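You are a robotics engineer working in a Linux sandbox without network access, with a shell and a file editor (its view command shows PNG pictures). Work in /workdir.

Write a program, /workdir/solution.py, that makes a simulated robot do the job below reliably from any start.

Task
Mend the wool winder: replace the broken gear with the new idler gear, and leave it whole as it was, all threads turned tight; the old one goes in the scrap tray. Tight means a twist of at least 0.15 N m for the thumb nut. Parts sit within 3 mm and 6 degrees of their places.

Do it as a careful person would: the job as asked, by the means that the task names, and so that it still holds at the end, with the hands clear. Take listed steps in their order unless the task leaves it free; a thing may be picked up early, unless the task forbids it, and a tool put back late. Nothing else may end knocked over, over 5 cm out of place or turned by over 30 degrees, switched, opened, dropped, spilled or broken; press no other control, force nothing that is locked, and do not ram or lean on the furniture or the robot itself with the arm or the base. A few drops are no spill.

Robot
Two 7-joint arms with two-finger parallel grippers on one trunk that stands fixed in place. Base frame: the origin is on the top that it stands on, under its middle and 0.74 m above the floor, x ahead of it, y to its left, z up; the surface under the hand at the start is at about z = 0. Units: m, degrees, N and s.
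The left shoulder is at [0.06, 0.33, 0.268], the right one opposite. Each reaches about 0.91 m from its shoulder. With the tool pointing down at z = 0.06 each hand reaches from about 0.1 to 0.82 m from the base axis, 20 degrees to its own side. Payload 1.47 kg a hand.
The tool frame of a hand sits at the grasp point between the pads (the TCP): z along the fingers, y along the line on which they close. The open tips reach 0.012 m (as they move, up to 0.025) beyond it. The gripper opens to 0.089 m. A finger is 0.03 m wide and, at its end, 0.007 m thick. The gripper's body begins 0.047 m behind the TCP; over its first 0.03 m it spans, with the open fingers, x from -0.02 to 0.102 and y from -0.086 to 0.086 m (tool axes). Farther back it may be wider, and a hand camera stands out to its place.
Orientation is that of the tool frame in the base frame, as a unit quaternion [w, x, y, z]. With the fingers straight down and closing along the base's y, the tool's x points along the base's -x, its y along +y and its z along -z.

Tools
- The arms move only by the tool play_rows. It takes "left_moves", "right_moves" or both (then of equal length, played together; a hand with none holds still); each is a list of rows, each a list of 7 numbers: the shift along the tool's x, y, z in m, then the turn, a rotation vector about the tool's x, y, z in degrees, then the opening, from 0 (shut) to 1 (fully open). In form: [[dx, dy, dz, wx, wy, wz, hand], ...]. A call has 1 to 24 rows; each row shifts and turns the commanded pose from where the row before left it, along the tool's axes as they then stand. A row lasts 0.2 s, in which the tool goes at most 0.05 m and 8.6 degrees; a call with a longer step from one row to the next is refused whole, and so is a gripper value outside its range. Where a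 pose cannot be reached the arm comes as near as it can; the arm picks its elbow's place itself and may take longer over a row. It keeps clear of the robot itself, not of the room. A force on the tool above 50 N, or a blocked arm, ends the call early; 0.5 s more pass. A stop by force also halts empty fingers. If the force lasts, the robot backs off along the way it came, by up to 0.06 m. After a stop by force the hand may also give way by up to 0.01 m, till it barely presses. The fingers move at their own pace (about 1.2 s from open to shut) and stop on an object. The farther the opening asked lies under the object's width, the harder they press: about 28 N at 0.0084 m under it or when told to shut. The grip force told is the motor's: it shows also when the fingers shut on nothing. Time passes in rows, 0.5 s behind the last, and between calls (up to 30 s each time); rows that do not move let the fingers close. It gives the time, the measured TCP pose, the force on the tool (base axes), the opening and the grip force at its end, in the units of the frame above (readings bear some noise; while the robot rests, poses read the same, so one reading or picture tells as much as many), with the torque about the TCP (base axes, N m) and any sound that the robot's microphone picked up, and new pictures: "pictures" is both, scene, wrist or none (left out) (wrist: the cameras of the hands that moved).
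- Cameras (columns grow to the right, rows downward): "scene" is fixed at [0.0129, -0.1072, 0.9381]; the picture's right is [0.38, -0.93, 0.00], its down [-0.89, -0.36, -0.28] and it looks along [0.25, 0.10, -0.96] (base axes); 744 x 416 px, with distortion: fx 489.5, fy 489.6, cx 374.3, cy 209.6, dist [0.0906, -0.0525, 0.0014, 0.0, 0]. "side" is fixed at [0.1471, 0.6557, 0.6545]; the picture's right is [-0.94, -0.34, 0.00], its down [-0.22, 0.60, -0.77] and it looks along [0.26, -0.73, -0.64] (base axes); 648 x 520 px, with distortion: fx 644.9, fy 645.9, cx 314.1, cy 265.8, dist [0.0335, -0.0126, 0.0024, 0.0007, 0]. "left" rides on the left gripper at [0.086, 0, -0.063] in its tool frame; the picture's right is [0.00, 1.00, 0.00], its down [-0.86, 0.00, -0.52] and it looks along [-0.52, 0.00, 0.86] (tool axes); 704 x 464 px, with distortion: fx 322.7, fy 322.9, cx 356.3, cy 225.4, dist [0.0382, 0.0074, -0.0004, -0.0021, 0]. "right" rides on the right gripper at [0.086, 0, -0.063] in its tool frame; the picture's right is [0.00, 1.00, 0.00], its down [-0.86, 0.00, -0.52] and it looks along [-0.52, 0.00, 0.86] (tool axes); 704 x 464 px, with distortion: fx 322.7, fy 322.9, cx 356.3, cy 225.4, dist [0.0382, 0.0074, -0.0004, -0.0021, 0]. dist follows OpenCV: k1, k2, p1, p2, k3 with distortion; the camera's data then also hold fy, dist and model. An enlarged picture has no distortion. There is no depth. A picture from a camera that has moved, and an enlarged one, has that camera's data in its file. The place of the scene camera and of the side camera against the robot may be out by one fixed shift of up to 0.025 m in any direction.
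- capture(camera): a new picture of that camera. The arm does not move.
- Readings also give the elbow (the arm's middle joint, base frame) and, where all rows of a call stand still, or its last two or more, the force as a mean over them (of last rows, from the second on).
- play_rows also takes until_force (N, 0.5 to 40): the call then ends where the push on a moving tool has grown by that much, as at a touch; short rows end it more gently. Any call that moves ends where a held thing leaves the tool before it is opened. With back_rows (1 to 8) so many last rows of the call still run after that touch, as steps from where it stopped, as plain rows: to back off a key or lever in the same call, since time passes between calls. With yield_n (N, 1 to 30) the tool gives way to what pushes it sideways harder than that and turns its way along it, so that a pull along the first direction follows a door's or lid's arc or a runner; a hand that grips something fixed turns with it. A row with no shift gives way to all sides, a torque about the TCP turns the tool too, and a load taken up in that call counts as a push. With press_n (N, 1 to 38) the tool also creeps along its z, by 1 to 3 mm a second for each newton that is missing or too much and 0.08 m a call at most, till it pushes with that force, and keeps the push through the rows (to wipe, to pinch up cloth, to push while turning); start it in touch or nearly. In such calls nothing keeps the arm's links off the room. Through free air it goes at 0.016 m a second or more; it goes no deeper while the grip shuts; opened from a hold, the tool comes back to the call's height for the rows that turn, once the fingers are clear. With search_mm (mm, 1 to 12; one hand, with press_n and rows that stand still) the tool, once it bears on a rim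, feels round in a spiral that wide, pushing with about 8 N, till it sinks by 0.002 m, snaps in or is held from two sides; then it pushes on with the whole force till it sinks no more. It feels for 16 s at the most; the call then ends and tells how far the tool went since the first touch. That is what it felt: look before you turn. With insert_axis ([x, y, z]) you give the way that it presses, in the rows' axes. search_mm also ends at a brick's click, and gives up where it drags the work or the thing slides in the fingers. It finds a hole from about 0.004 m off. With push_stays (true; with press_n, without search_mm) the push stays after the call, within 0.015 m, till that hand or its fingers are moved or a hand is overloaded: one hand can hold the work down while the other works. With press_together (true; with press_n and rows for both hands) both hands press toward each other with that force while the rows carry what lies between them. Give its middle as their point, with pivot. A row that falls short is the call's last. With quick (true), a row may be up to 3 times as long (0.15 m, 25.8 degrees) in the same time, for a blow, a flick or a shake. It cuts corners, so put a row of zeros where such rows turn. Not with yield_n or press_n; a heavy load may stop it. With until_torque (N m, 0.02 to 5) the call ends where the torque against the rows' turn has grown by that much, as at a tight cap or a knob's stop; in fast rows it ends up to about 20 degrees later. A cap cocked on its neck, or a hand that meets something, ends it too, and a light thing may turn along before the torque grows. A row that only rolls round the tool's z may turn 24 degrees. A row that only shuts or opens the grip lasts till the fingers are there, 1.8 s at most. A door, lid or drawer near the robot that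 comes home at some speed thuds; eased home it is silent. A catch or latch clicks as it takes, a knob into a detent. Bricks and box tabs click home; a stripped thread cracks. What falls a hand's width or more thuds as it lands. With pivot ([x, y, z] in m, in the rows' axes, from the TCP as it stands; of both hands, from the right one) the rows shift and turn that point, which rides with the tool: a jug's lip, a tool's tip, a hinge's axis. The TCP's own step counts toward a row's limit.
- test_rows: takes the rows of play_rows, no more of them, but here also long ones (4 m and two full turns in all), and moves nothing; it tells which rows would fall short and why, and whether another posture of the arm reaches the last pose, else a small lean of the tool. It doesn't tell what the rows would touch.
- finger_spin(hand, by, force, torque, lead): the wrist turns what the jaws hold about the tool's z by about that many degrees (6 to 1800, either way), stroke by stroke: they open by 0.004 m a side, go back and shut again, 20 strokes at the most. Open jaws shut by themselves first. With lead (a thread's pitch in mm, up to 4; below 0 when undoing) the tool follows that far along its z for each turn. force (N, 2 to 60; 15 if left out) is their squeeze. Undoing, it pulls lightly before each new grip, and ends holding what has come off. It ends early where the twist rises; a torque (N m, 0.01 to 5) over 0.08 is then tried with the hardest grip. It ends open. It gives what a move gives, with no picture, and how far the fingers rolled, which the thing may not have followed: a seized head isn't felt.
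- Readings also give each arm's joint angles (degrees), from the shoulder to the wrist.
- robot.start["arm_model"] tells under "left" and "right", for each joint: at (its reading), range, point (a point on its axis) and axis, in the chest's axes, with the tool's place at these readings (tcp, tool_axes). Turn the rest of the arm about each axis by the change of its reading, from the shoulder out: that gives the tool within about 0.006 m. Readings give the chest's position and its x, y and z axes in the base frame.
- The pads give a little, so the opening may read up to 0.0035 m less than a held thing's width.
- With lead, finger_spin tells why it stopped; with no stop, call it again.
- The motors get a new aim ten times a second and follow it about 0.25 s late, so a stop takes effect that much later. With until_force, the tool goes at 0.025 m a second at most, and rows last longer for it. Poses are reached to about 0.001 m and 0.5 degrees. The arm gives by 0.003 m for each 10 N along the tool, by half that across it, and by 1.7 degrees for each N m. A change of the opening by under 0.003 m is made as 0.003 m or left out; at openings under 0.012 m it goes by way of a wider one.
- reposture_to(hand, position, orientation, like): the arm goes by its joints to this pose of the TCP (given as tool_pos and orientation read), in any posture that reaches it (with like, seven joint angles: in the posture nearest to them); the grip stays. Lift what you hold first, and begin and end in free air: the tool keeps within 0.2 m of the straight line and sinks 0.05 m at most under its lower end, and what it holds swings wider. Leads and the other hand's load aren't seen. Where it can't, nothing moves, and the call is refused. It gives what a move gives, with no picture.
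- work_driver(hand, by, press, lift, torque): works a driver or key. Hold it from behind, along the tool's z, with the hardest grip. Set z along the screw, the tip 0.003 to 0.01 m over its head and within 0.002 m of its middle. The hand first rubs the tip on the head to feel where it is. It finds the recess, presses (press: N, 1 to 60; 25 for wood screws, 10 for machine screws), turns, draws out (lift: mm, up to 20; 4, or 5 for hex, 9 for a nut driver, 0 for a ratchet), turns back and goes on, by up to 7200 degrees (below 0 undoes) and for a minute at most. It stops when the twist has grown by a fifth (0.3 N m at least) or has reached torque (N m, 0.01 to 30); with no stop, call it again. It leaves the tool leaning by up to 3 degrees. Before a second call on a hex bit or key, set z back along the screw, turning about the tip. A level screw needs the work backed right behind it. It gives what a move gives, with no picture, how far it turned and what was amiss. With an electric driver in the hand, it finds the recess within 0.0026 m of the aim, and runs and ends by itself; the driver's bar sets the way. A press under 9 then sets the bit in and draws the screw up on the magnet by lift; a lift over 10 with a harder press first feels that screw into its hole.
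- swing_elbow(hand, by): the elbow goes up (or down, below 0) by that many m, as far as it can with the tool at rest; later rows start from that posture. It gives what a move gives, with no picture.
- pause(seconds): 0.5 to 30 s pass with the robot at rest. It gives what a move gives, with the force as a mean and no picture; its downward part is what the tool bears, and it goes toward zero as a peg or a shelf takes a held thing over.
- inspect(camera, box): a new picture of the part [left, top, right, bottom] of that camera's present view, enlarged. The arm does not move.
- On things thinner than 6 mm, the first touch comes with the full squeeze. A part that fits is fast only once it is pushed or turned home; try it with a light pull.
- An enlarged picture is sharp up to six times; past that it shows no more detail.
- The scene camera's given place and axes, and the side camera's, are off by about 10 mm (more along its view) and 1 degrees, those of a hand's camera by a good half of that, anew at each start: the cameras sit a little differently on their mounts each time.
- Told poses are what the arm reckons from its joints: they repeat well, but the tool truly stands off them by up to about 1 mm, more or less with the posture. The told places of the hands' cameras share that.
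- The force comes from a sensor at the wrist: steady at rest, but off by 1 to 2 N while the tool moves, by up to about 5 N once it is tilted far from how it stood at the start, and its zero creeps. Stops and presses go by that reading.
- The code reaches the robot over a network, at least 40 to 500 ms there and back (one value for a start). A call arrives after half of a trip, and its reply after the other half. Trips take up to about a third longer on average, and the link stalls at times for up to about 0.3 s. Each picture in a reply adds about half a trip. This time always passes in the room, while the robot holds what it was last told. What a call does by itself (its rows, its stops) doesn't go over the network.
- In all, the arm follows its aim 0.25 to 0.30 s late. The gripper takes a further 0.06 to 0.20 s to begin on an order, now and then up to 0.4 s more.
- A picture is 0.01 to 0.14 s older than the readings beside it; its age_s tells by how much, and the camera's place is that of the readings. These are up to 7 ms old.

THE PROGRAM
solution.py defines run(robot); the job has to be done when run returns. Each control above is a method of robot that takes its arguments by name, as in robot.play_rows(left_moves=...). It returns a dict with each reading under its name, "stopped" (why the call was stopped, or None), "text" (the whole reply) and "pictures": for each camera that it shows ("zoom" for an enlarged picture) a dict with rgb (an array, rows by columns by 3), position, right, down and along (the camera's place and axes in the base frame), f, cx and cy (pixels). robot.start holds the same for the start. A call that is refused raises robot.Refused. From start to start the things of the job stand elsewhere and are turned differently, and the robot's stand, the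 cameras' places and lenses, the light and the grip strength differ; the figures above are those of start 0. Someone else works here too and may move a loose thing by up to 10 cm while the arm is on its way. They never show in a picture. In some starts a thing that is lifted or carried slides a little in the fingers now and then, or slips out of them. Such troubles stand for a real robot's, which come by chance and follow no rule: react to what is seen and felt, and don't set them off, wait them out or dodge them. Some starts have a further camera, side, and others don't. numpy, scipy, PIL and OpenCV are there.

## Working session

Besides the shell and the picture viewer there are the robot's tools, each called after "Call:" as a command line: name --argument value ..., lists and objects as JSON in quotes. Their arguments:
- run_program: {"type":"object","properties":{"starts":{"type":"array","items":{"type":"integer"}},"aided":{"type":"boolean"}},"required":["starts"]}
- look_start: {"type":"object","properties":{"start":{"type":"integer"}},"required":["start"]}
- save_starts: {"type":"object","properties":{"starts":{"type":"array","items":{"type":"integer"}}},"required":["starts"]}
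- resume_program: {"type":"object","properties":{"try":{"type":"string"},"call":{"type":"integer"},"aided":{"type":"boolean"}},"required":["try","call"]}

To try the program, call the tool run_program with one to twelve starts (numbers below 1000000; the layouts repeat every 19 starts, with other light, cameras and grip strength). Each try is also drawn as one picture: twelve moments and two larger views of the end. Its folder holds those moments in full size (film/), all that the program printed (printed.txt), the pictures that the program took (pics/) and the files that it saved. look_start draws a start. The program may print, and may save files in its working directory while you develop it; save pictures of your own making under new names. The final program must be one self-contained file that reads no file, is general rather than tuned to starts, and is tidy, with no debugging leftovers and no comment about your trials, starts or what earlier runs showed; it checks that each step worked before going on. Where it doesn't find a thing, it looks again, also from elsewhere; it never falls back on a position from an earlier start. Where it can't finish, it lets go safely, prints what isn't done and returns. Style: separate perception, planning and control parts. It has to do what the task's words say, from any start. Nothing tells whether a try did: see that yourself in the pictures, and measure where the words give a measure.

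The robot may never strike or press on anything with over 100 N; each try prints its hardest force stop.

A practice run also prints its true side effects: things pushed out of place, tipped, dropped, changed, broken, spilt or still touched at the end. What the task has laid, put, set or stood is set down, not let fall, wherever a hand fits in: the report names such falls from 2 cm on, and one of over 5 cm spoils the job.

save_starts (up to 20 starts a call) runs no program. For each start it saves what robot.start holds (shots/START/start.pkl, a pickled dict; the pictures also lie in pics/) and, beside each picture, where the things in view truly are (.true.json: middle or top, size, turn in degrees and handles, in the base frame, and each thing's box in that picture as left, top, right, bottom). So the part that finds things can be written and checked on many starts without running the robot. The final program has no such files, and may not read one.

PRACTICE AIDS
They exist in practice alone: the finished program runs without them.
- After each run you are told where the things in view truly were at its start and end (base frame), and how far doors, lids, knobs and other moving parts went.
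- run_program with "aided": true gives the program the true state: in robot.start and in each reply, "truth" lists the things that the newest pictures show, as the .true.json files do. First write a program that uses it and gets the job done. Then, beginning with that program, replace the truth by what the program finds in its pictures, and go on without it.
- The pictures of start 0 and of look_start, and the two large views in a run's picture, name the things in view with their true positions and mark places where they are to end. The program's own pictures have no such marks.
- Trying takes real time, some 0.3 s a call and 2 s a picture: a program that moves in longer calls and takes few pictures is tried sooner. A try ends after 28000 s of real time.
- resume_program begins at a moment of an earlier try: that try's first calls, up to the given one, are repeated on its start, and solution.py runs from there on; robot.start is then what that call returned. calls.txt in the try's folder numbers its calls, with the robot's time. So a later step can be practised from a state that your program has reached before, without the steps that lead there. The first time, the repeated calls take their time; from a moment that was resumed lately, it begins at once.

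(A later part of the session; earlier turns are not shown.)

Call:
run_program --starts '[3022,1021,1022,1023,1024,1025,1026,1027,1028,1029,1030,1031]'

```text
start 3022: the program ran to its end; ended at 612 s after 310 calls; force stops 0; side effects: none; picture: runs/066_start3022/film.png
truly, at the start (base frame, m): drive gear middle [0.315, 0.095, 0.043], turned -90.0 degrees; idler gear middle [0.226, 0.13, 0.006], turned 143.0 degrees; bridge plate middle [0.315, 0.059, 0.036], turned -90.0 degrees; thumb nut middle [0.315, 0.047, 0.048], turned -90.0 degrees; crank middle [0.315, 0.109, 0.077], turned -90.0 degrees; winding cone middle [0.315, 0.007, 0.104], turned -90.0 degrees; broken gear middle [0.315, 0.047, 0.024], turned -90.0 degrees; dish top [0.295, -0.158, 0.004], turned -56.0 degrees; finial middle [0.305, 0.39, 0.015], turned -180.0 degrees; wool winder leaflet middle [0.56, 0.048, 0.133], turned -85.0 degrees; bust section middle [0.358, 0.5, 0.04], turned -100.0 degrees; padded arm middle [0.222, 0.454, 0.007], turned -93.0 degrees; scrap tray middle [0.295, -0.158, 0.009], turned -56.0 degrees; padded arm middle [0.223, 0.534, 0.007], turned -86.0 degrees
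truly, at the end (base frame, m): drive gear middle [0.315, 0.095, 0.043], turned -91.0 degrees; idler gear middle [0.315, 0.047, 0.024], turned -129.0 degrees; bridge plate middle [0.315, 0.058, 0.036], turned -90.0 degrees; thumb nut middle [0.315, 0.047, 0.047], turned 124.0 degrees; crank middle [0.315, 0.108, 0.077], turned -91.0 degrees; winding cone middle [0.315, 0.007, 0.104], turned -90.0 degrees; broken gear middle [0.295, -0.159, 0.01], turned 166.0 degrees; dish top [0.295, -0.158, 0.004], turned -56.0 degrees; bust section middle [0.358, 0.5, 0.04], turned -100.0 degrees; padded arm middle [0.223, 0.534, 0.007], turned -86.0 degrees; padded arm middle [0.222, 0.454, 0.007], turned -93.0 degrees; finial middle [0.305, 0.39, 0.015], turned -180.0 degrees; dress form foot middle [0.285, 0.65, 0.013], turned -90.0 degrees
DONE 310 calls

start 1021: the program ran to its end; ended at 651 s after 323 calls; force stops 0; side effects: none; picture: runs/066_start1021/film.png
truly, at the start (base frame, m): drive gear middle [0.215, 0.095, 0.043], turned -90.0 degrees; spindle gear middle [0.215, 0.011, 0.042], turned -90.0 degrees; idler gear middle [0.124, 0.026, 0.006], turned 90.0 degrees; bridge plate middle [0.215, 0.059, 0.036], turned -90.0 degrees; thumb nut middle [0.215, 0.047, 0.048], turned -90.0 degrees; crank middle [0.215, 0.108, 0.077], turned -90.0 degrees; winding cone middle [0.215, 0.007, 0.104], turned -90.0 degrees; broken gear middle [0.215, 0.047, 0.024], turned -90.0 degrees; dish top [0.226, -0.226, 0.004], turned -75.0 degrees; wool winder leaflet middle [0.426, 0.068, 0.133], turned -83.0 degrees; scrap tray middle [0.226, -0.226, 0.009], turned -75.0 degrees
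truly, at the end (base frame, m): drive gear middle [0.215, 0.095, 0.043], turned -91.0 degrees; spindle gear middle [0.215, 0.011, 0.042], turned -90.0 degrees; idler gear middle [0.125, 0.065, 0.006], turned 46.0 degrees; bridge plate middle [0.137, -0.126, 0.005], turned -180.0 degrees; thumb nut middle [0.295, -0.126, 0.007], turned 94.0 degrees; crank middle [0.341, -0.235, 0.019], turned -91.0 degrees; winding cone middle [0.315, -0.391, 0.048], turned -135.0 degrees; broken gear middle [0.227, -0.228, 0.01], turned 150.0 degrees; dish top [0.226, -0.226, 0.004], turned -75.0 degrees; wool winder leaflet middle [0.426, 0.068, 0.133], turned -83.0 degrees; scrap tray middle [0.226, -0.226, 0.009], turned -75.0 degrees; finial middle [0.205, 0.39, 0.015], turned 180.0 degrees; bust section middle [0.258, 0.5, 0.04], turned -100.0 degrees; dress form leaflet middle [0.474, 0.65, 0.133], turned -90.0 degrees; dress form foot middle [0.185, 0.65, 0.013], turned -90.0 degrees
#223 Setback: the new gear can't be stood up.
#296 Setback: the new gear can't be stood up.
s.n)>170: raise RuntimeError('too many calls in one step')
                                                   ^^^^^^^^^^^^^^^^^^^^^^^^^^^^^^^^^^^^^^^^^^^^^^^^
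RuntimeError: too many calls in one step

start 1022: the program ran to its end; ended at 667 s after 317 calls; force stops 0; side effects: none; picture: runs/066_start1022/film.png
truly, at the start (base frame, m): drive gear middle [0.315, 0.095, 0.043], turned -90.0 degrees; idler gear middle [0.192, 0.154, 0.006], turned 76.0 degrees; bridge plate middle [0.315, 0.059, 0.036], turned -90.0 degrees; thumb nut middle [0.315, 0.047, 0.048], turned -90.0 degrees; crank middle [0.315, 0.109, 0.077], turned -90.0 degrees; winding cone middle [0.315, 0.007, 0.104], turned -90.0 degrees; broken gear middle [0.315, 0.047, 0.024], turned -90.0 degrees; dish top [0.198, -0.135, 0.004], turned -123.0 degrees; wool winder leaflet middle [0.542, 0.084, 0.133], turned -91.0 degrees; scrap tray middle [0.198, -0.135, 0.009], turned -123.0 degrees; finial middle [0.305, 0.39, 0.015], turned -180.0 degrees
truly, at the end (base frame, m): drive gear middle [0.315, 0.095, 0.043], turned -91.0 degrees; idler gear middle [0.315, 0.047, 0.024], turned 131.0 degrees; bridge plate middle [0.315, 0.06, 0.036], turned -90.0 degrees; thumb nut middle [0.315, 0.047, 0.047], turned 144.0 degrees; crank middle [0.315, 0.109, 0.077], turned -91.0 degrees; winding cone middle [0.315, 0.007, 0.104], turned -90.0 degrees; broken gear middle [0.197, -0.134, 0.01], turned -165.0 degrees; dish top [0.198, -0.135, 0.004], turned -123.0 degrees; bust section middle [0.358, 0.5, 0.04], turned -100.0 degrees; padded arm middle [0.223, 0.534, 0.007], turned -86.0 degrees; padded arm middle [0.222, 0.454, 0.007], turned -93.0 degrees; finial middle [0.305, 0.39, 0.015], turned -180.0 degrees; dress form foot middle [0.285, 0.65, 0.013], turned -90.0 degrees
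DONE 317 calls

start 1023: the program ran to its end; ended at 630 s after 318 calls; force stops 0; side effects: none; picture: runs/066_start1023/film.png
truly, at the start (base frame, m): drive gear middle [0.365, 0.045, 0.043], turned -90.0 degrees; spindle gear middle [0.365, -0.039, 0.042], turned -90.0 degrees; idler gear middle [0.087, 0.125, 0.006], turned -125.0 degrees; bridge plate middle [0.365, 0.009, 0.036], turned -90.0 degrees; thumb nut middle [0.365, -0.003, 0.048], turned -90.0 degrees; crank middle [0.365, 0.058, 0.077], turned -90.0 degrees; winding cone middle [0.365, -0.043, 0.104], turned -90.0 degrees; broken gear middle [0.365, -0.003, 0.024], turned -90.0 degrees; dish top [0.269, -0.151, 0.004], turned -76.0 degrees; scrap tray middle [0.269, -0.151, 0.009], turned -76.0 degrees; wool winder leaflet middle [0.565, -0.085, 0.133], turned -100.0 degrees; finial middle [0.355, 0.34, 0.015], turned 180.0 degrees; padded arm middle [0.272, 0.404, 0.007], turned -93.0 degrees; bust section middle [0.408, 0.45, 0.04], turned -100.0 degrees
truly, at the end (base frame, m): drive gear middle [0.365, 0.045, 0.043], turned -91.0 degrees; spindle gear middle [0.365, -0.039, 0.042], turned -91.0 degrees; idler gear middle [0.365, -0.003, 0.024], turned -70.0 degrees; bridge plate middle [0.365, 0.01, 0.036], turned -90.0 degrees; thumb nut middle [0.365, -0.003, 0.047], turned -44.0 degrees; crank middle [0.365, 0.059, 0.077], turned -91.0 degrees; winding cone middle [0.365, -0.043, 0.104], turned -91.0 degrees; broken gear middle [0.27, -0.151, 0.01], turned -120.0 degrees; dish top [0.269, -0.151, 0.004], turned -76.0 degrees; padded arm middle [0.274, 0.484, 0.007], turned -86.0 degrees; bust section middle [0.408, 0.45, 0.04], turned -100.0 degrees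; dress form foot middle [0.335, 0.6, 0.013], turned -90.0 degrees; padded arm middle [0.272, 0.404, 0.007], turned -93.0 degrees; finial middle [0.355, 0.34, 0.015], turned 180.0 degrees; waist section middle [0.265, 0.73, 0.013], turned -105.0 degrees
DONE 318 calls

start 1024: the program ran to its end; ended at 659 s after 308 calls; force stops 0; side effects: none; picture: runs/066_start1024/film.png
truly, at the start (base frame, m): drive gear middle [0.365, 0.045, 0.043], turned -90.0 degrees; idler gear middle [0.207, 0.064, 0.006], turned -148.0 degrees; bridge plate middle [0.365, 0.009, 0.036], turned -90.0 degrees; thumb nut middle [0.365, -0.003, 0.048], turned -90.0 degrees; crank middle [0.365, 0.058, 0.077], turned -90.0 degrees; winding cone middle [0.365, -0.043, 0.104], turned -90.0 degrees; broken gear middle [0.365, -0.003, 0.024], turned -90.0 degrees; dish top [0.244, -0.138, 0.004], turned -96.0 degrees; wool winder leaflet middle [0.579, 0.1, 0.133], turned -90.0 degrees; scrap tray middle [0.244, -0.138, 0.009], turned -96.0 degrees; finial middle [0.355, 0.34, 0.015], turned 180.0 degrees; padded arm middle [0.272, 0.404, 0.007], turned -93.0 degrees; bust section middle [0.408, 0.45, 0.04], turned -100.0 degrees
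truly, at the end (base frame, m): drive gear middle [0.365, 0.045, 0.043], turned -91.0 degrees; idler gear middle [0.365, -0.003, 0.024], turned -110.0 degrees; bridge plate middle [0.365, 0.009, 0.036], turned -90.0 degrees; thumb nut middle [0.365, -0.003, 0.047], turned 64.0 degrees; crank middle [0.365, 0.058, 0.077], turned -90.0 degrees; winding cone middle [0.365, -0.043, 0.104], turned -91.0 degrees; broken gear middle [0.245, -0.138, 0.01], turned -105.0 degrees; dish top [0.244, -0.138, 0.004], turned -96.0 degrees; padded arm middle [0.274, 0.484, 0.007], turned -86.0 degrees; bust section middle [0.408, 0.45, 0.04], turned -100.0 degrees; dress form foot middle [0.335, 0.6, 0.013], turned -90.0 degrees; padded arm middle [0.272, 0.404, 0.007], turned -93.0 degrees; finial middle [0.355, 0.34, 0.015], turned 180.0 degrees; waist section middle [0.265, 0.73, 0.013], turned -105.0 degrees
DONE 308 calls

start 1025: the program ran to its end; ended at 831 s after 393 calls; force stops 0; side effects: none; picture: runs/066_start1025/film.png
truly, at the start (base frame, m): drive gear middle [0.365, 0.045, 0.043], turned -90.0 degrees; spindle gear middle [0.365, -0.039, 0.042], turned -90.0 degrees; idler gear middle [0.243, 0.202, 0.006], turned 37.0 degrees; bridge plate middle [0.365, 0.009, 0.036], turned -90.0 degrees; thumb nut middle [0.365, -0.003, 0.048], turned -90.0 degrees; crank middle [0.365, 0.059, 0.077], turned -90.0 degrees; winding cone middle [0.365, -0.043, 0.104], turned -90.0 degrees; broken gear middle [0.365, -0.003, 0.024], turned -90.0 degrees; dish top [0.248, -0.189, 0.004], turned -75.0 degrees; wool winder leaflet middle [0.537, -0.086, 0.133], turned -87.0 degrees; scrap tray middle [0.248, -0.189, 0.009], turned -75.0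 degrees; finial middle [0.355, 0.34, 0.015], turned -180.0 degrees; padded arm middle [0.272, 0.404, 0.007], turned -93.0 degrees; bust section middle [0.408, 0.45, 0.04], turned -100.0 degrees
truly, at the end (base frame, m): drive gear middle [0.365, 0.045, 0.043], turned -91.0 degrees; spindle gear middle [0.365, -0.039, 0.042], turned -90.0 degrees; idler gear middle [0.365, -0.003, 0.024], turned 91.0 degrees; bridge plate middle [0.366, 0.009, 0.036], turned -90.0 degrees; thumb nut middle [0.365, -0.003, 0.047], turned 51.0 degrees; crank middle [0.365, 0.058, 0.077], turned -90.0 degrees; winding cone middle [0.365, -0.043, 0.104], turned -90.0 degrees; broken gear middle [0.247, -0.188, 0.01], turned -118.0 degrees; dish top [0.248, -0.189, 0.004], turned -75.0 degrees; padded arm middle [0.273, 0.484, 0.007], turned -86.0 degrees; bust section middle [0.408, 0.45, 0.04], turned -100.0 degrees; dress form foot middle [0.335, 0.6, 0.013], turned -90.0 degrees; padded arm middle [0.272, 0.404, 0.007], turned -93.0 degrees; finial middle [0.355, 0.34, 0.015], turned -180.0 degrees; waist section middle [0.265, 0.73, 0.013], turned -105.0 degrees
#117 Setback: the thumb nut slipped out of the fingers.
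#197 Setback: the bridge plate slipped out of the fingers.
DONE 393 calls

start 1026: the program ran to its end; ended at 624 s after 310 calls; force stops 0; side effects: none; picture: runs/066_start1026/film.png
truly, at the start (base frame, m): drive gear middle [0.365, 0.045, 0.043], turned -90.0 degrees; spindle gear middle [0.365, -0.039, 0.042], turned -90.0 degrees; idler gear middle [0.249, 0.238, 0.006], turned 18.0 degrees; bridge plate middle [0.365, 0.009, 0.036], turned -90.0 degrees; thumb nut middle [0.365, -0.003, 0.048], turned -90.0 degrees; crank middle [0.365, 0.058, 0.077], turned -90.0 degrees; winding cone middle [0.365, -0.043, 0.104], turned -90.0 degrees; broken gear middle [0.365, -0.003, 0.024], turned -90.0 degrees; dish top [0.225, -0.19, 0.004], turned -75.0 degrees; wool winder leaflet middle [0.567, 0.053, 0.133], turned -104.0 degrees; scrap tray middle [0.225, -0.19, 0.009], turned -75.0 degrees; finial middle [0.355, 0.34, 0.015], turned 180.0 degrees
truly, at the end (base frame, m): drive gear middle [0.365, 0.045, 0.043], turned -91.0 degrees; spindle gear middle [0.365, -0.039, 0.042], turned -91.0 degrees; idler gear middle [0.365, -0.003, 0.024], turned 50.0 degrees; bridge plate middle [0.365, 0.008, 0.036], turned -90.0 degrees; thumb nut middle [0.365, -0.003, 0.047], turned 4.0 degrees; crank middle [0.365, 0.058, 0.077], turned -91.0 degrees; winding cone middle [0.365, -0.043, 0.104], turned -90.0 degrees; broken gear middle [0.224, -0.189, 0.01], turned -118.0 degrees; dish top [0.225, -0.19, 0.004], turned -75.0 degrees; padded arm middle [0.274, 0.484, 0.007], turned -86.0 degrees; bust section middle [0.408, 0.45, 0.04], turned -100.0 degrees; dress form foot middle [0.335, 0.6, 0.013], turned -90.0 degrees; padded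 arm middle [0.272, 0.404, 0.007], turned -93.0 degrees; finial middle [0.355, 0.34, 0.015], turned 180.0 degrees; waist section middle [0.265, 0.73, 0.013], turned -105.0 degrees
DONE 310 calls

start 1027: the program ran to its end; ended at 1131 s after 490 calls; force stops 0; side effects: none; picture: runs/066_start1027/film.png
truly, at the start (base frame, m): drive gear middle [0.315, 0.095, 0.043], turned -90.0 degrees; spindle gear middle [0.315, 0.011, 0.042], turned -90.0 degrees; idler gear middle [0.226, 0.13, 0.006], turned 143.0 degrees; bridge plate middle [0.315, 0.059, 0.036], turned -90.0 degrees; thumb nut middle [0.315, 0.047, 0.048], turned -90.0 degrees; crank middle [0.315, 0.108, 0.077], turned -90.0 degrees; winding cone middle [0.315, 0.007, 0.104], turned -90.0 degrees; broken gear middle [0.315, 0.047, 0.024], turned -90.0 degrees; dish top [0.295, -0.158, 0.004], turned -56.0 degrees; wool winder leaflet middle [0.56, 0.047, 0.133], turned -85.0 degrees; finial middle [0.305, 0.39, 0.015], turned 180.0 degrees; scrap tray middle [0.295, -0.158, 0.009], turned -56.0 degrees; bust section middle [0.358, 0.5, 0.04], turned -100.0 degrees; padded arm middle [0.222, 0.454, 0.007], turned -93.0 degrees
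truly, at the end (base frame, m): drive gear middle [0.315, 0.095, 0.043], turned -91.0 degrees; spindle gear middle [0.315, 0.011, 0.042], turned -124.0 degrees; idler gear middle [0.315, 0.047, 0.024], turned -130.0 degrees; bridge plate middle [0.315, 0.058, 0.036], turned -90.0 degrees; thumb nut middle [0.315, 0.047, 0.047], turned 143.0 degrees; crank middle [0.315, 0.108, 0.077], turned -91.0 degrees; winding cone middle [0.315, 0.007, 0.104], turned -90.0 degrees; broken gear middle [0.297, -0.159, 0.01], turned -150.0 degrees; dish top [0.295, -0.158, 0.004], turned -56.0 degrees; bust section middle [0.358, 0.5, 0.04], turned -100.0 degrees; padded arm middle [0.222, 0.454, 0.007], turned -93.0 degrees; finial middle [0.305, 0.39, 0.015], turned 180.0 degrees
#207 Setback: the new gear stops 3 mm above its seat.
#254 Setback: the new gear stops 3 mm above its seat.
DONE 490 calls

start 1028: the program ran to its end; ended at 612 s after 312 calls; force stops 0; side effects: none; picture: runs/066_start1028/film.png
truly, at the start (base frame, m): drive gear middle [0.365, -0.005, 0.043], turned -90.0 degrees; spindle gear middle [0.365, -0.089, 0.042], turned -90.0 degrees; idler gear middle [0.441, 0.041, 0.006], turned -99.0 degrees; bridge plate middle [0.365, -0.041, 0.036], turned -90.0 degrees; thumb nut middle [0.365, -0.053, 0.048], turned -90.0 degrees; crank middle [0.365, 0.009, 0.077], turned -90.0 degrees; winding cone middle [0.365, -0.093, 0.104], turned -90.0 degrees; broken gear middle [0.365, -0.053, 0.024], turned -90.0 degrees; dish top [0.37, -0.308, 0.004], turned -58.0 degrees; scrap tray middle [0.37, -0.308, 0.009], turned -58.0 degrees; wool winder leaflet middle [0.617, -0.079, 0.133], turned -94.0 degrees; finial middle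 [0.355, 0.29, 0.015], turned -180.0 degrees; padded arm middle [0.272, 0.354, 0.007], turned -93.0 degrees; bust section middle [0.408, 0.4, 0.04], turned -100.0 degrees
truly, at the end (base frame, m): drive gear middle [0.365, -0.005, 0.043], turned -91.0 degrees; spindle gear middle [0.365, -0.089, 0.042], turned -90.0 degrees; idler gear middle [0.365, -0.053, 0.024], turned 150.0 degrees; bridge plate middle [0.365, -0.041, 0.036], turned -90.0 degrees; thumb nut middle [0.365, -0.053, 0.047], turned 37.0 degrees; crank middle [0.365, 0.008, 0.077], turned -90.0 degrees; winding cone middle [0.365, -0.093, 0.104], turned -90.0 degrees; broken gear middle [0.37, -0.308, 0.01], turned 166.0 degrees; dish top [0.37, -0.308, 0.004], turned -58.0 degrees; dress form foot middle [0.335, 0.55, 0.013], turned -90.0 degrees; padded arm middle [0.273, 0.434, 0.007], turned -86.0 degrees; bust section middle [0.408, 0.4, 0.04], turned -100.0 degrees; padded arm middle [0.272, 0.354, 0.007], turned -93.0 degrees; square pole middle [0.395, 0.8, 0.12], turned -90.0 degrees
DONE 312 calls

start 1029: the program ran to its end; ended at 620 s after 312 calls; force stops 0; side effects: none; picture: runs/066_start1029/film.png
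truly, at the start (base frame, m): drive gear middle [0.265, -0.055, 0.043], turned -90.0 degrees; spindle gear middle [0.265, -0.139, 0.042], turned -90.0 degrees; idler gear middle [0.212, 0.091, 0.006], turned 32.0 degrees; bridge plate middle [0.265, -0.091, 0.036], turned -90.0 degrees; thumb nut middle [0.265, -0.103, 0.048], turned -90.0 degrees; crank middle [0.265, -0.041, 0.077], turned -90.0 degrees; winding cone middle [0.265, -0.143, 0.104], turned -90.0 degrees; broken gear middle [0.265, -0.103, 0.024], turned -90.0 degrees; dish top [0.234, -0.363, 0.004], turned -88.0 degrees; wool winder leaflet middle [0.456, 0.0, 0.133], turned -80.0 degrees; scrap tray middle [0.234, -0.363, 0.009], turned -88.0 degrees; finial middle [0.255, 0.24, 0.015], turned -180.0 degrees
truly, at the end (base frame, m): drive gear middle [0.265, -0.055, 0.043], turned -91.0 degrees; spindle gear middle [0.265, -0.139, 0.042], turned -90.0 degrees; idler gear middle [0.265, -0.103, 0.024], turned 70.0 degrees; bridge plate middle [0.265, -0.091, 0.036], turned -90.0 degrees; thumb nut middle [0.265, -0.103, 0.047], turned -37.0 degrees; crank middle [0.266, -0.041, 0.077], turned -91.0 degrees; winding cone middle [0.265, -0.143, 0.104], turned -90.0 degrees; broken gear middle [0.237, -0.365, 0.01], turned 135.0 degrees; dish top [0.234, -0.363, 0.004], turned -88.0 degrees; dress form leaflet middle [0.524, 0.5, 0.133], turned -90.0 degrees; bust section middle [0.308, 0.35, 0.04], turned -100.0 degrees; scrap tray middle [0.234, -0.363, 0.009], turned -88.0 degrees; padded arm middle [0.173, 0.384, 0.007], turned -86.0 degrees
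DONE 312 calls

start 1030: the program ran to its end; ended at 702 s after 348 calls; force stops 0; side effects: none; picture: runs/066_start1030/film.png
truly, at the start (base frame, m): drive gear middle [0.265, -0.055, 0.043], turned -90.0 degrees; spindle gear middle [0.265, -0.139, 0.042], turned -90.0 degrees; idler gear middle [0.07, 0.084, 0.006], turned 139.0 degrees; bridge plate middle [0.265, -0.091, 0.036], turned -90.0 degrees; thumb nut middle [0.265, -0.103, 0.048], turned -90.0 degrees; crank middle [0.265, -0.041, 0.077], turned -90.0 degrees; winding cone middle [0.265, -0.143, 0.104], turned -90.0 degrees; broken gear middle [0.265, -0.103, 0.024], turned -90.0 degrees; dish top [0.201, -0.347, 0.004], turned -56.0 degrees; wool winder leaflet middle [0.468, -0.05, 0.133], turned -102.0 degrees; scrap tray middle [0.201, -0.347, 0.009], turned -56.0 degrees
truly, at the end (base frame, m): drive gear middle [0.265, -0.055, 0.043], turned -90.0 degrees; spindle gear middle [0.265, -0.139, 0.042], turned -90.0 degrees; idler gear middle [0.265, -0.103, 0.024], turned 70.0 degrees; bridge plate middle [0.265, -0.091, 0.036], turned -90.0 degrees; thumb nut middle [0.265, -0.103, 0.047], turned 88.0 degrees; crank middle [0.265, -0.042, 0.077], turned -91.0 degrees; winding cone middle [0.265, -0.143, 0.104], turned -90.0 degrees; broken gear middle [0.204, -0.351, 0.01], turned -179.0 degrees; dish top [0.201, -0.347, 0.004], turned -56.0 degrees; square pole middle [0.295, 0.75, 0.12], turned -90.0 degrees; hip section middle [0.285, 0.64, 0.023], turned -78.0 degrees; dress form leaflet middle [0.524, 0.5, 0.133], turned -90.0 degrees; bust section middle [0.308, 0.35, 0.04], turned -100.0 degrees; padded arm middle [0.173, 0.384, 0.007], turned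 -86.0 degrees; scrap tray middle [0.201, -0.347, 0.009], turned -56.0 degrees
#211 Setback: the bridge plate isn't seen on its seat.
DONE 348 calls

start 1031: the program ran to its end; ended at 745 s after 358 calls; force stops 0; side effects: none; picture: runs/066_start1031/film.png
truly, at the start (base frame, m): drive gear middle [0.265, 0.045, 0.043], turned -90.0 degrees; idler gear middle [0.278, 0.18, 0.006], turned -167.0 degrees; bridge plate middle [0.265, 0.009, 0.036], turned -90.0 degrees; thumb nut middle [0.265, -0.003, 0.048], turned -90.0 degrees; crank middle [0.265, 0.059, 0.077], turned -90.0 degrees; winding cone middle [0.265, -0.043, 0.104], turned -90.0 degrees; broken gear middle [0.265, -0.003, 0.024], turned -90.0 degrees; dish top [0.162, -0.181, 0.004], turned -117.0 degrees; wool winder leaflet middle [0.484, -0.014, 0.133], turned -96.0 degrees; finial middle [0.255, 0.34, 0.015], turned -180.0 degrees; bust section middle [0.308, 0.45, 0.04], turned -100.0 degrees; scrap tray middle [0.162, -0.181, 0.009], turned -117.0 degrees; padded arm middle [0.172, 0.404, 0.007], turned -93.0 degrees
truly, at the end (base frame, m): drive gear middle [0.265, 0.045, 0.043], turned -91.0 degrees; spindle gear middle [0.265, -0.038, 0.042], turned -89.0 degrees; idler gear middle [0.265, -0.003, 0.024], turned -150.0 degrees; bridge plate middle [0.265, 0.01, 0.036], turned -91.0 degrees; thumb nut middle [0.265, -0.003, 0.047], turned 87.0 degrees; crank middle [0.265, 0.059, 0.077], turned -91.0 degrees; winding cone middle [0.265, -0.043, 0.104], turned -90.0 degrees; broken gear middle [0.164, -0.18, 0.01], turned -120.0 degrees; dish top [0.162, -0.181, 0.004], turned -117.0 degrees; bust section middle [0.308, 0.45, 0.04], turned -100.0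 degrees; dress form foot middle [0.235, 0.6, 0.013], turned -90.0 degrees; padded arm middle [0.173, 0.484, 0.007], turned -86.0 degrees; dress form leaflet middle [0.524, 0.6, 0.133], turned -90.0 degrees; padded arm middle [0.172, 0.404, 0.007], turned -93.0 degrees; finial middle [0.255, 0.34, 0.015], turned -180.0 degrees; hip section middle [0.285, 0.74, 0.023], turned -78.0 degrees
#300 Setback: the crank isn't seen on its seat.
DONE 358 calls
```

```bash
cd /workdir; ls dev; wc -l dev/p*.py; cat solution.py | head -20; cat dev/q.sh; cat dev/seg.sh; ls runs | tail -15
```

```text
DESIGN.md
P1.pkl
P2.pkl
__pycache__
bias.py
brief.sh
c11.png
c13.png
c15.png
c17.png
c3.png
c6.png
c8.png
c9.png
core.py
drops.py
e.py
ed.py
harness.py
joint.py
lib0.py
m.png
m1.png
m2.png
mkcore.sh
mont.py
mount0.pkl
old1
old2
ov.py
p1_geometry.py
p2_solids.py
p3_things.py
p4_fit.py
p5_find.py
p6_plan.py
p7_control.py
p8_crew.py
p9_job.py
pfit.py
q.sh
seg.sh
shapes_param.py
short.sh
sol047.py
sol052.py
summ.py
t1.py
t10.py
t11.py
t12.py
t13.py
t14.py
t15.py
t16.py
t17.py
t18.py
t19.py
t2.py
t20.py
t21.py
t22.py
t23.py
t24.py
t25.py
t26.py
t27.py
t28.py
t29.py
t3.py
t30.py
t31.py
t32.py
t33.py
t4.py
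t5.py
t6.py
t7.py
t8.py
t9.py
tools.py
unused.py
yaws.py
yaws2.py
   108 dev/p1_geometry.py
   221 dev/p2_solids.py
   185 dev/p3_things.py
   193 dev/p4_fit.py
   181 dev/p5_find.py
   367 dev/p6_plan.py
   290 dev/p7_control.py
   228 dev/p8_crew.py
   370 dev/p9_job.py
    28 dev/pfit.py
  2171 total
import sys; sys.path.insert(0,'/workdir/dev'); import harness
def run(robot): harness.main(robot)
sh /workdir/dev/seg.sh $1 $2 $3 "inspect|every row is in reach|raise_elbow|capture|cand|/lift|set_down/lower|overlook|come_down|let_go|TRUTH|rank [0-9]+ of 54${4:+|$4}" 300 | python3 -c "
import sys,re
for l in sys.stdin:
    l=re.sub(r' d \[[^]]*\]| F \[[^]]*\] Tz [-0-9.]+| j3 [-0-9]+ j7 [-0-9]+| f\d+ [0-9.]+s| [0-9.]+s$| n \d+','',l.rstrip())
    l=re.sub(r'\([^()]*\|[^()]*\)|(?<=mid )\[[^]]*\]',lambda m:re.sub(r'-?\d+\.\d*',lambda k:str(round(float(k[0]))),m[0]),l)
    print(l[:200])"
# usage: seg.sh run from to [exclude] [width]
awk -v a=$2 -v b=$3 '/^#[0-9]+/{n=substr($1,2)+0} n>=a&&n<=b' /workdir/runs/$1/log.txt | grep -vE "${4:-inspect|every row is in reach}" | sed -E 's/ +/ /g; s/ fits ([0-9]+) / f\1 /; s/take_upright\/take\///; s/approach\/travel\///; s/-0\.0 /0 /g; s/ TRUE / T/; s/right hand out of reach.*/OOR/' | cut -c1-${5:-190}
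065_start3022
065_start3023
065_start3024
066_start1021
066_start1022
066_start1023
066_start1024
066_start1025
066_start1026
066_start1027
066_start1028
066_start1029
066_start1030
066_start1031
066_start3022
```

```bash
cd /workdir; cat dev/p9_job.py
```

```text
# ======================================================================================
# Control: clicking parts on, and turning the thumb nut
# ======================================================================================

STROKE = 90.0               # degrees that the nut is turned between two grips
LEAD = 0.00025              # how far it moves along its thread in a stroke
THREAD = 0.0064             # how far it stands above its seat when the thread begins to take
TIGHT = 0.22                # N m


def ease_on(hand, height):
    """Lower the held part over its shaft, till the tool is at about that height.

    If it catches, it feels round for the shaft, and a gear is turned to and fro until its teeth mesh."""
    part = hand.load
    leeway = 0.004 if part.fixing else 0.002
    hand.play(hand.rows_by(UP * (height + 0.016 - hand.tool[2, 3]), 0.004), until_force=3.5)
    for angle in (0, 4, -8, 12, -16) if part.shape is IDLER else (0,):
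        if angle:
            hand.play(hand.rows_by(UP * (height + 0.014 - hand.tool[2, 3])) + hand.rows_rolling(angle) + hand.still(1))
        gap = hand.feel_down(height)
        if gap >= leeway:
            hand.play(hand.still(), press_n=5, search_mm=3)
            gap = hand.feel_down(height)
        if gap < leeway:
            break
    if not -0.004 < gap < leeway:
        raise Setback(f'the {part.name} stops {gap / MM:.0f} mm above its seat')


def click_on(hand):
    """Push the held part straight down until it snaps on."""
    for _ in range(12):
        hand.play(hand.rows_by(hand.wrench[:3] / STIFFNESS * [1, 1, 0] - UP * 0.0016) + hand.still(2))
        snapped = hand.link.heard('snap')
        if snapped or hand.wrench[2] > 34:
            break
    hand.relax()
    if not snapped:
        raise Setback(f"the {hand.load.name} didn't click on")


class NutRunner:
    """Turns the thumb nut in strokes that are short enough for the fingers to stay clear of the shafts."""

    def __init__(self, hand, nut, seat):
        self.hand, self.seat = hand, seat
        self.grip, self.width = seat @ usual_grip(nut), nut.pinches[0].width

    def _reach_back(self, height, way):
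        """Open the fingers and turn back for a stroke that way (1 tightens); gives the rows to the nut's height."""
        hand, start = self.hand, raised(self.grip, height) @ turn('z', -way * STROKE / 2)
        back = wrap(twist(hand.tool) - twist(start))
        hand.play(hand.rows_opening(self.width + 0.01) + hand.rows_rolling(back) + hand.still(1))
        return hand.rows_to(start)

    def _stroke(self, way, pace=23):
        return self.hand.rows_opening(self.width - SQUEEZE) + self.hand.rows_rolling(way * STROKE, pace)

    def _two_strokes(self, height, way):
        hand = self.hand
        hand.play(self._reach_back(height, way) + self._stroke(way) + hand.rows_opening(self.width + 0.01)
                  + hand.rows_rolling(-way * STROKE) + self._stroke(way) + hand.still(1))
        if hand.width < self.width - 0.005:
            raise Setback("the fingers didn't close on the thumb nut")
        self.grip[:2, 3] += (hand.wrench[:3] / STIFFNESS)[:2]

    def _comes_up(self):
        """Try the nut with a light pull."""
        height = self.hand.tool[2, 3]
        free = self.hand.lift(0.005, force=5, step=0.001)
        if not free:
            self.hand.play(self.hand.rows_by(UP * (height - self.hand.tool[2, 3])))
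        return free

    def undo(self, height):
        """Turn the nut back from that height over its seat, until it lifts off its thread in the fingers."""
        for turned in np.arange(0, 1.6 * THREAD, 2 * LEAD):
            self._two_strokes(min(height + turned + LEAD, THREAD), -1)
            if self._comes_up():
                return
        raise Setback("the thumb nut doesn't come off")

    def start(self):
        """Start the held nut, which rests on its stud, on the thread."""
        hand = self.hand
        nut = hand.tool @ hand.hold
        push = 0.001 + max(0.0, nut[2, 3] - self.seat[2, 3] - THREAD)
        hand.play(hand.rows_to(raised(nut, -push) @ turn('z', -STROKE / 2) @ inverse(hand.hold)))
        if self._comes_up():
            raise Setback("the thumb nut's thread doesn't take")
        hand.forget_load()

    def run_down(self):
        """Run the nut down, briskly until its last turn, then with care until it meets the plate, and tighten it."""
        hand = self.hand
        for height in np.arange(THREAD - LEAD, 6 * LEAD, -2 * LEAD):
            self._two_strokes(height, 1)
        for height in np.arange(4, -12, -1) * LEAD:
            hand.play(self._reach_back(max(height, 0), 1))
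            if hand.play(self._stroke(1, pace=5.7), until_torque=0.08) and self._tighten():
                return
        raise Setback("the thumb nut doesn't get tight")

    def _tighten(self):
        """Turn on in small steps till the wrist feels the twist asked and some to spare; tell whether it does."""
        hand, peak = self.hand, 0.0
        for _ in range(3):
            hand.play(self._reach_back(0, 1))
            hand.tare()
            hand.set_opening(self.width - SQUEEZE)
            for _ in range(10):
                hand.play(hand.rows_rolling(6, 2))
                peak = max(peak, hand.wrench[5])
                if peak >= TIGHT:
                    return True
            if peak < 0.08:
                break
        return peak > 0.18


# ======================================================================================
# The job
# ======================================================================================

SHAFT_TOPS = 0.076          # the height at which a part's underside is clear of the shafts
TRIES = 7


class Job:
    def __init__(self, robot):
        self.bench = Bench()
        self.crew = Crew(robot, self.bench)

    def steps(self):
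        cone, crank, nut, plate, broken, new = self.bench.parts
        return ([('look over the bench', self.crew.survey)]
                + [(f'take off the {part.name}', partial(self.lay_aside, part)) for part in (cone, crank, nut, plate)]
                + [('put the broken gear in the scrap tray', partial(self.scrap, broken))]
                + [(f'fit the {part.name}', partial(self.fit, part)) for part in (new, plate, nut, crank, cone)]
                + [('see that the broken gear is still in the tray', partial(self.check_scrap, broken)),
                   ('take the hands away', self.withdraw)])

    def attempt(self, step):
        """Do a step, trying again after setbacks, every other time with a new grasp; tell whether it got done."""
        for count in range(TRIES):
            try:
                if count:
                    self.back_off(empty_handed=count % 2 == 0)
                step()
                return True
            except (Setback, ValueError, cv2.error) as setback:
                print(f'Setback: {setback}.')
        return False

    def back_off(self, empty_handed):
        """Get the hands up and away from the work; a part that doesn't come along is left where it is."""
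        for hand in self.crew.hands:
            if hand.tool[2, 3] < 0.16 and not (hand.load and hand.lift(0.04, force=8)):
                hand.let_go()
            if hand.load:
                self.crew.sight_load(hand)
                if empty_handed:
                    self.set_down(hand)

    def withdraw(self):
        for hand in self.crew.hands:
            self.crew.park(hand)

    def give_up(self):
        """Put down what is held, if need be on the spot, and take the hands away."""
        if not self.attempt(partial(self.back_off, empty_handed=True)):
            for hand in self.crew.hands:
                if hand.load:
                    height = hand.tool[2, 3] - hand.load.shape.bottom(hand.tool @ hand.hold)
                    self.attempt(partial(self.lower, hand, height, leeway=np.inf))
        self.attempt(self.withdraw)

    # ---- taking hold

    def take(self, part):
        """Get the part into a hand, from wherever it is; gives that hand."""
        for hand in self.crew.hands:
            if hand.load is part:
                return hand
            if hand.load:
                self.set_down(hand)
        for other in self.bench.parts:
            if not other.seated:
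                self.crew.locate(other)
        return self.take_off(part) if part.seated or self.bench.on_shaft(part, part.pose) else self.pick_up(part)

    def come_down(self, hand, tool):
        """Lower the open fingers from a hover round what they are to take."""
        hand.go(backed(tool, hand.tool[2, 3] - tool[2, 3] - 0.01), tool, step=0.005, until_force=4)

    def take_off(self, part):
        """Take a part off its shaft, and lift it clear."""
        bench, hand = self.bench, self.crew.worker
        pinch, grip = part.pinches[0], usual_grip(part)
        seat = bench.winder.pose @ part.seat
        T = seat if part.seated else part.nearest_twin(part.pose, seat)
        self.crew.approach([Choice(hand, T @ grip, pinch.width + SPARE_OPENING)], HOVER, f'the {part.name}', but=part)
        if part.seated:
            T = seat = self.crew.sight_winder(part) @ part.seat
        elif self.crew.confirm(hand, part, T):
            T = part.pose
        else:
            raise Setback(f'the {part.name} has moved')
        self.come_down(hand, T @ grip)
        bench.note(part, seated=False)
        if part.fixing == 'thread':
            height = T[2, 3] - seat[2, 3]
            NutRunner(hand, part, raised(T, -height)).undo(height)
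            T = hand.tool @ inverse(grip)
        hand.close_on(part, pinch, T)
        if not hand.lift(max(0.02, SHAFT_TOPS - T[2, 3]), force=38 if part.fixing == 'click' else 15, step=0.004):
            raise Setback(f"the {part.name} doesn't come off")
        return hand

    def pick_up(self, part, make_room=True):
        """Take a loose part with the hand that is best placed for it.

        If it is hemmed in, it is first dragged into the open, or else the nearest other part is moved away."""
        bench, crew = self.bench, self.crew
        for _ in range(7):
            crew.locate(part)
            choices, T = grasp_choices(bench, crew.hands, part) + drag_choices(bench, crew.hands, part), part.pose
            try:
                hand, tool, _, _, way = crew.approach(choices, HOVER, f'the {part.name}', but=part)
            except OutOfReach:
                others = [other for other in bench.neighbours(part) if make_room and other in bench.parts]
                if not others:
                    part.lose()
                    raise
                self.set_down(self.pick_up(others[0], make_room=False))
                continue
            if hand.opening < AJAR:
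                hand.set_opening(AJAR)
            if not hand.calibrated:
                crew.calibrate(hand)
            elif crew.confirm(hand, part, T):
                part.snags.append(tool)
                tool = part.pose @ inverse(T) @ tool
                if isinstance(way, Grasp):
                    return self.grasp(hand, part, tool, way)
                self.drag(hand, part, tool, way)
        raise Setback(f"the {part.name} can't be got hold of")

    def grasp(self, hand, part, tool, grasp):
        T, exact = part.pose, tool_for(part, part.pose, grasp)
        self.come_down(hand, tool if exact is None else exact)
        part.lose()
        hand.close_on(part, grasp.pinch, self.crew.between_fingers(hand, part, T))
        if not hand.lift(0.015, force=15):
            raise Setback(f'the {part.name} is caught')
        part.snags.clear()
        return hand

    def drag(self, hand, part, tool, shift):
        """Press the shut fingertips lightly on the part, and draw it along."""
        part.lose()
        hand.set_opening(0)
        hand.go(backed(tool, 0.012), step=0.005, until_force=4)
        if hand.feel_down(tool[2, 3], beyond=0.008) > -0.006:
            hand.play(hand.rows_by(-UP * 0.0015) + hand.rows_by(shift, 0.004), until_force=12)
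        hand.let_go()

    # ---- putting down

    def lower(self, hand, height, leeway=0.012):
        """Lower the held part until it touches, as it should with the tool at about that height, and let go."""
        part = hand.load
        hand.play(hand.rows_by(UP * (height + 0.012 - hand.tool[2, 3]), 0.005), until_force=4)
        if not -0.012 < hand.feel_down(height, beyond=0.014) < leeway:
            self.bench.bad_spots.append(flat(hand.tool @ hand.hold))
            raise Setback(f"the {part.name} didn't meet the surface where it should")
        hand.let_go()

    def set_down(self, hand):
        """Put the held part on a free spot of the bench, and look how it lies there."""
        part = hand.load
        tool = self.crew.approach(spot_choices(self.bench, hand, self.crew.worker), 0.04, 'a free spot').pose
        self.lower(hand, tool[2, 3] - min(0.0, part.shape.bottom(tool @ hand.hold)))
        T = tool @ hand.hold
        self.crew.confirm(hand, part, raised(T, -part.shape.bottom(T)))

    def lay_aside(self, part):
        self.set_down(self.take(part))
        self.crew.locate(part)

    def scrap(self, gear):
        if not self.is_scrapped(gear):
            self.put_in_tray(self.take_upright(gear))
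            if not self.is_scrapped(gear):
                raise Setback("the broken gear isn't seen in the tray")

    def is_scrapped(self, gear):
        if gear.seated or any(hand.load for hand in self.crew.hands):
            return False
        self.crew.locate(self.bench.tray)
        self.crew.locate(gear)
        return self.bench.in_tray(gear)

    def check_scrap(self, gear):
        if self.bench.in_tray(gear):
            hand, _ = self.crew.overlook(flat(self.bench.tray.pose), 100, [self.crew.worker])
            for thing in (self.bench.tray, gear):
                self.crew.confirm(hand, thing, thing.pose)
        self.scrap(gear)

    def put_in_tray(self, hand):
        crew, tray, gear = self.crew, self.bench.tray, hand.load
        crew.locate(tray)
        T = tray.pose
        tool = crew.approach(tray_choices(self.bench, hand), HOVER, 'the scrap tray').pose
        if not crew.confirm(hand, tray, T):
            raise Setback('the scrap tray was moved')
        tool = shifted(tool, tray.pose[:3, 3] - T[:3, 3])
        hand.go(raised(tool, HOVER - 0.01))
        self.lower(hand, tool[2, 3], leeway=0.008)
        crew.confirm(hand, tray, tray.pose)
        crew.confirm(hand, gear, upright(*flat(tool @ hand.hold), TRAY_FLOOR, heading(tool @ hand.hold)))

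    # ---- building the winder up again

    def take_upright(self, part):
        """Get the part into the working hand, under it and the right way up, by way of the bench if need be."""
        for _ in range(5):
            hand = self.take(part)
            if hand is self.crew.worker and hand.holds_upright:
                return hand
            self.set_down(hand)
        raise Setback(f"the {part.name} can't be stood up")

    def fit(self, part):
        bench, crew = self.bench, self.crew
        hand = self.take_upright(part)
        hover = max(0.03, SHAFT_TOPS - part.seat[2, 3])
        place, hold = crew.approach(seat_choices(bench, hand), hover, f"the {part.name}'s seat").detail, hand.hold
        if not (crew.sight_load(hand) and hand.holds_upright and swing(hold, hand.hold) < 25):
            raise Setback(f"the {part.name} isn't seen to sit straight in the fingers")
        winder = crew.sight_winder(part)
        tool = winder @ place @ inverse(hand.hold)
        hand.go(raised(tool, hover - 0.003))
        hand.tare()
        ease_on(hand, tool[2, 3] + {'thread': THREAD, 'click': 0.001, None: 0.0}[part.fixing])
        if part.fixing == 'click':
            click_on(hand)
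        elif part.fixing == 'thread':
            runner = NutRunner(hand, part, winder @ part.seat)
            runner.start()
            runner.run_down()
        hand.let_go()
        if not crew.shows_seated(part, winder @ place):
            raise Setback(f"the {part.name} isn't seen on its seat")
        bench.note(part, seated=True)


def run(robot):
    job = Job(robot)
    steps = job.steps()
    for done, (_, step) in enumerate(steps):
        if not job.attempt(step):
            job.give_up()
            print('Not done: ' + '; '.join(name for name, _ in steps[done:]) + '.')
            return
    print('The winder is mended, and the broken gear is in the scrap tray.')
```

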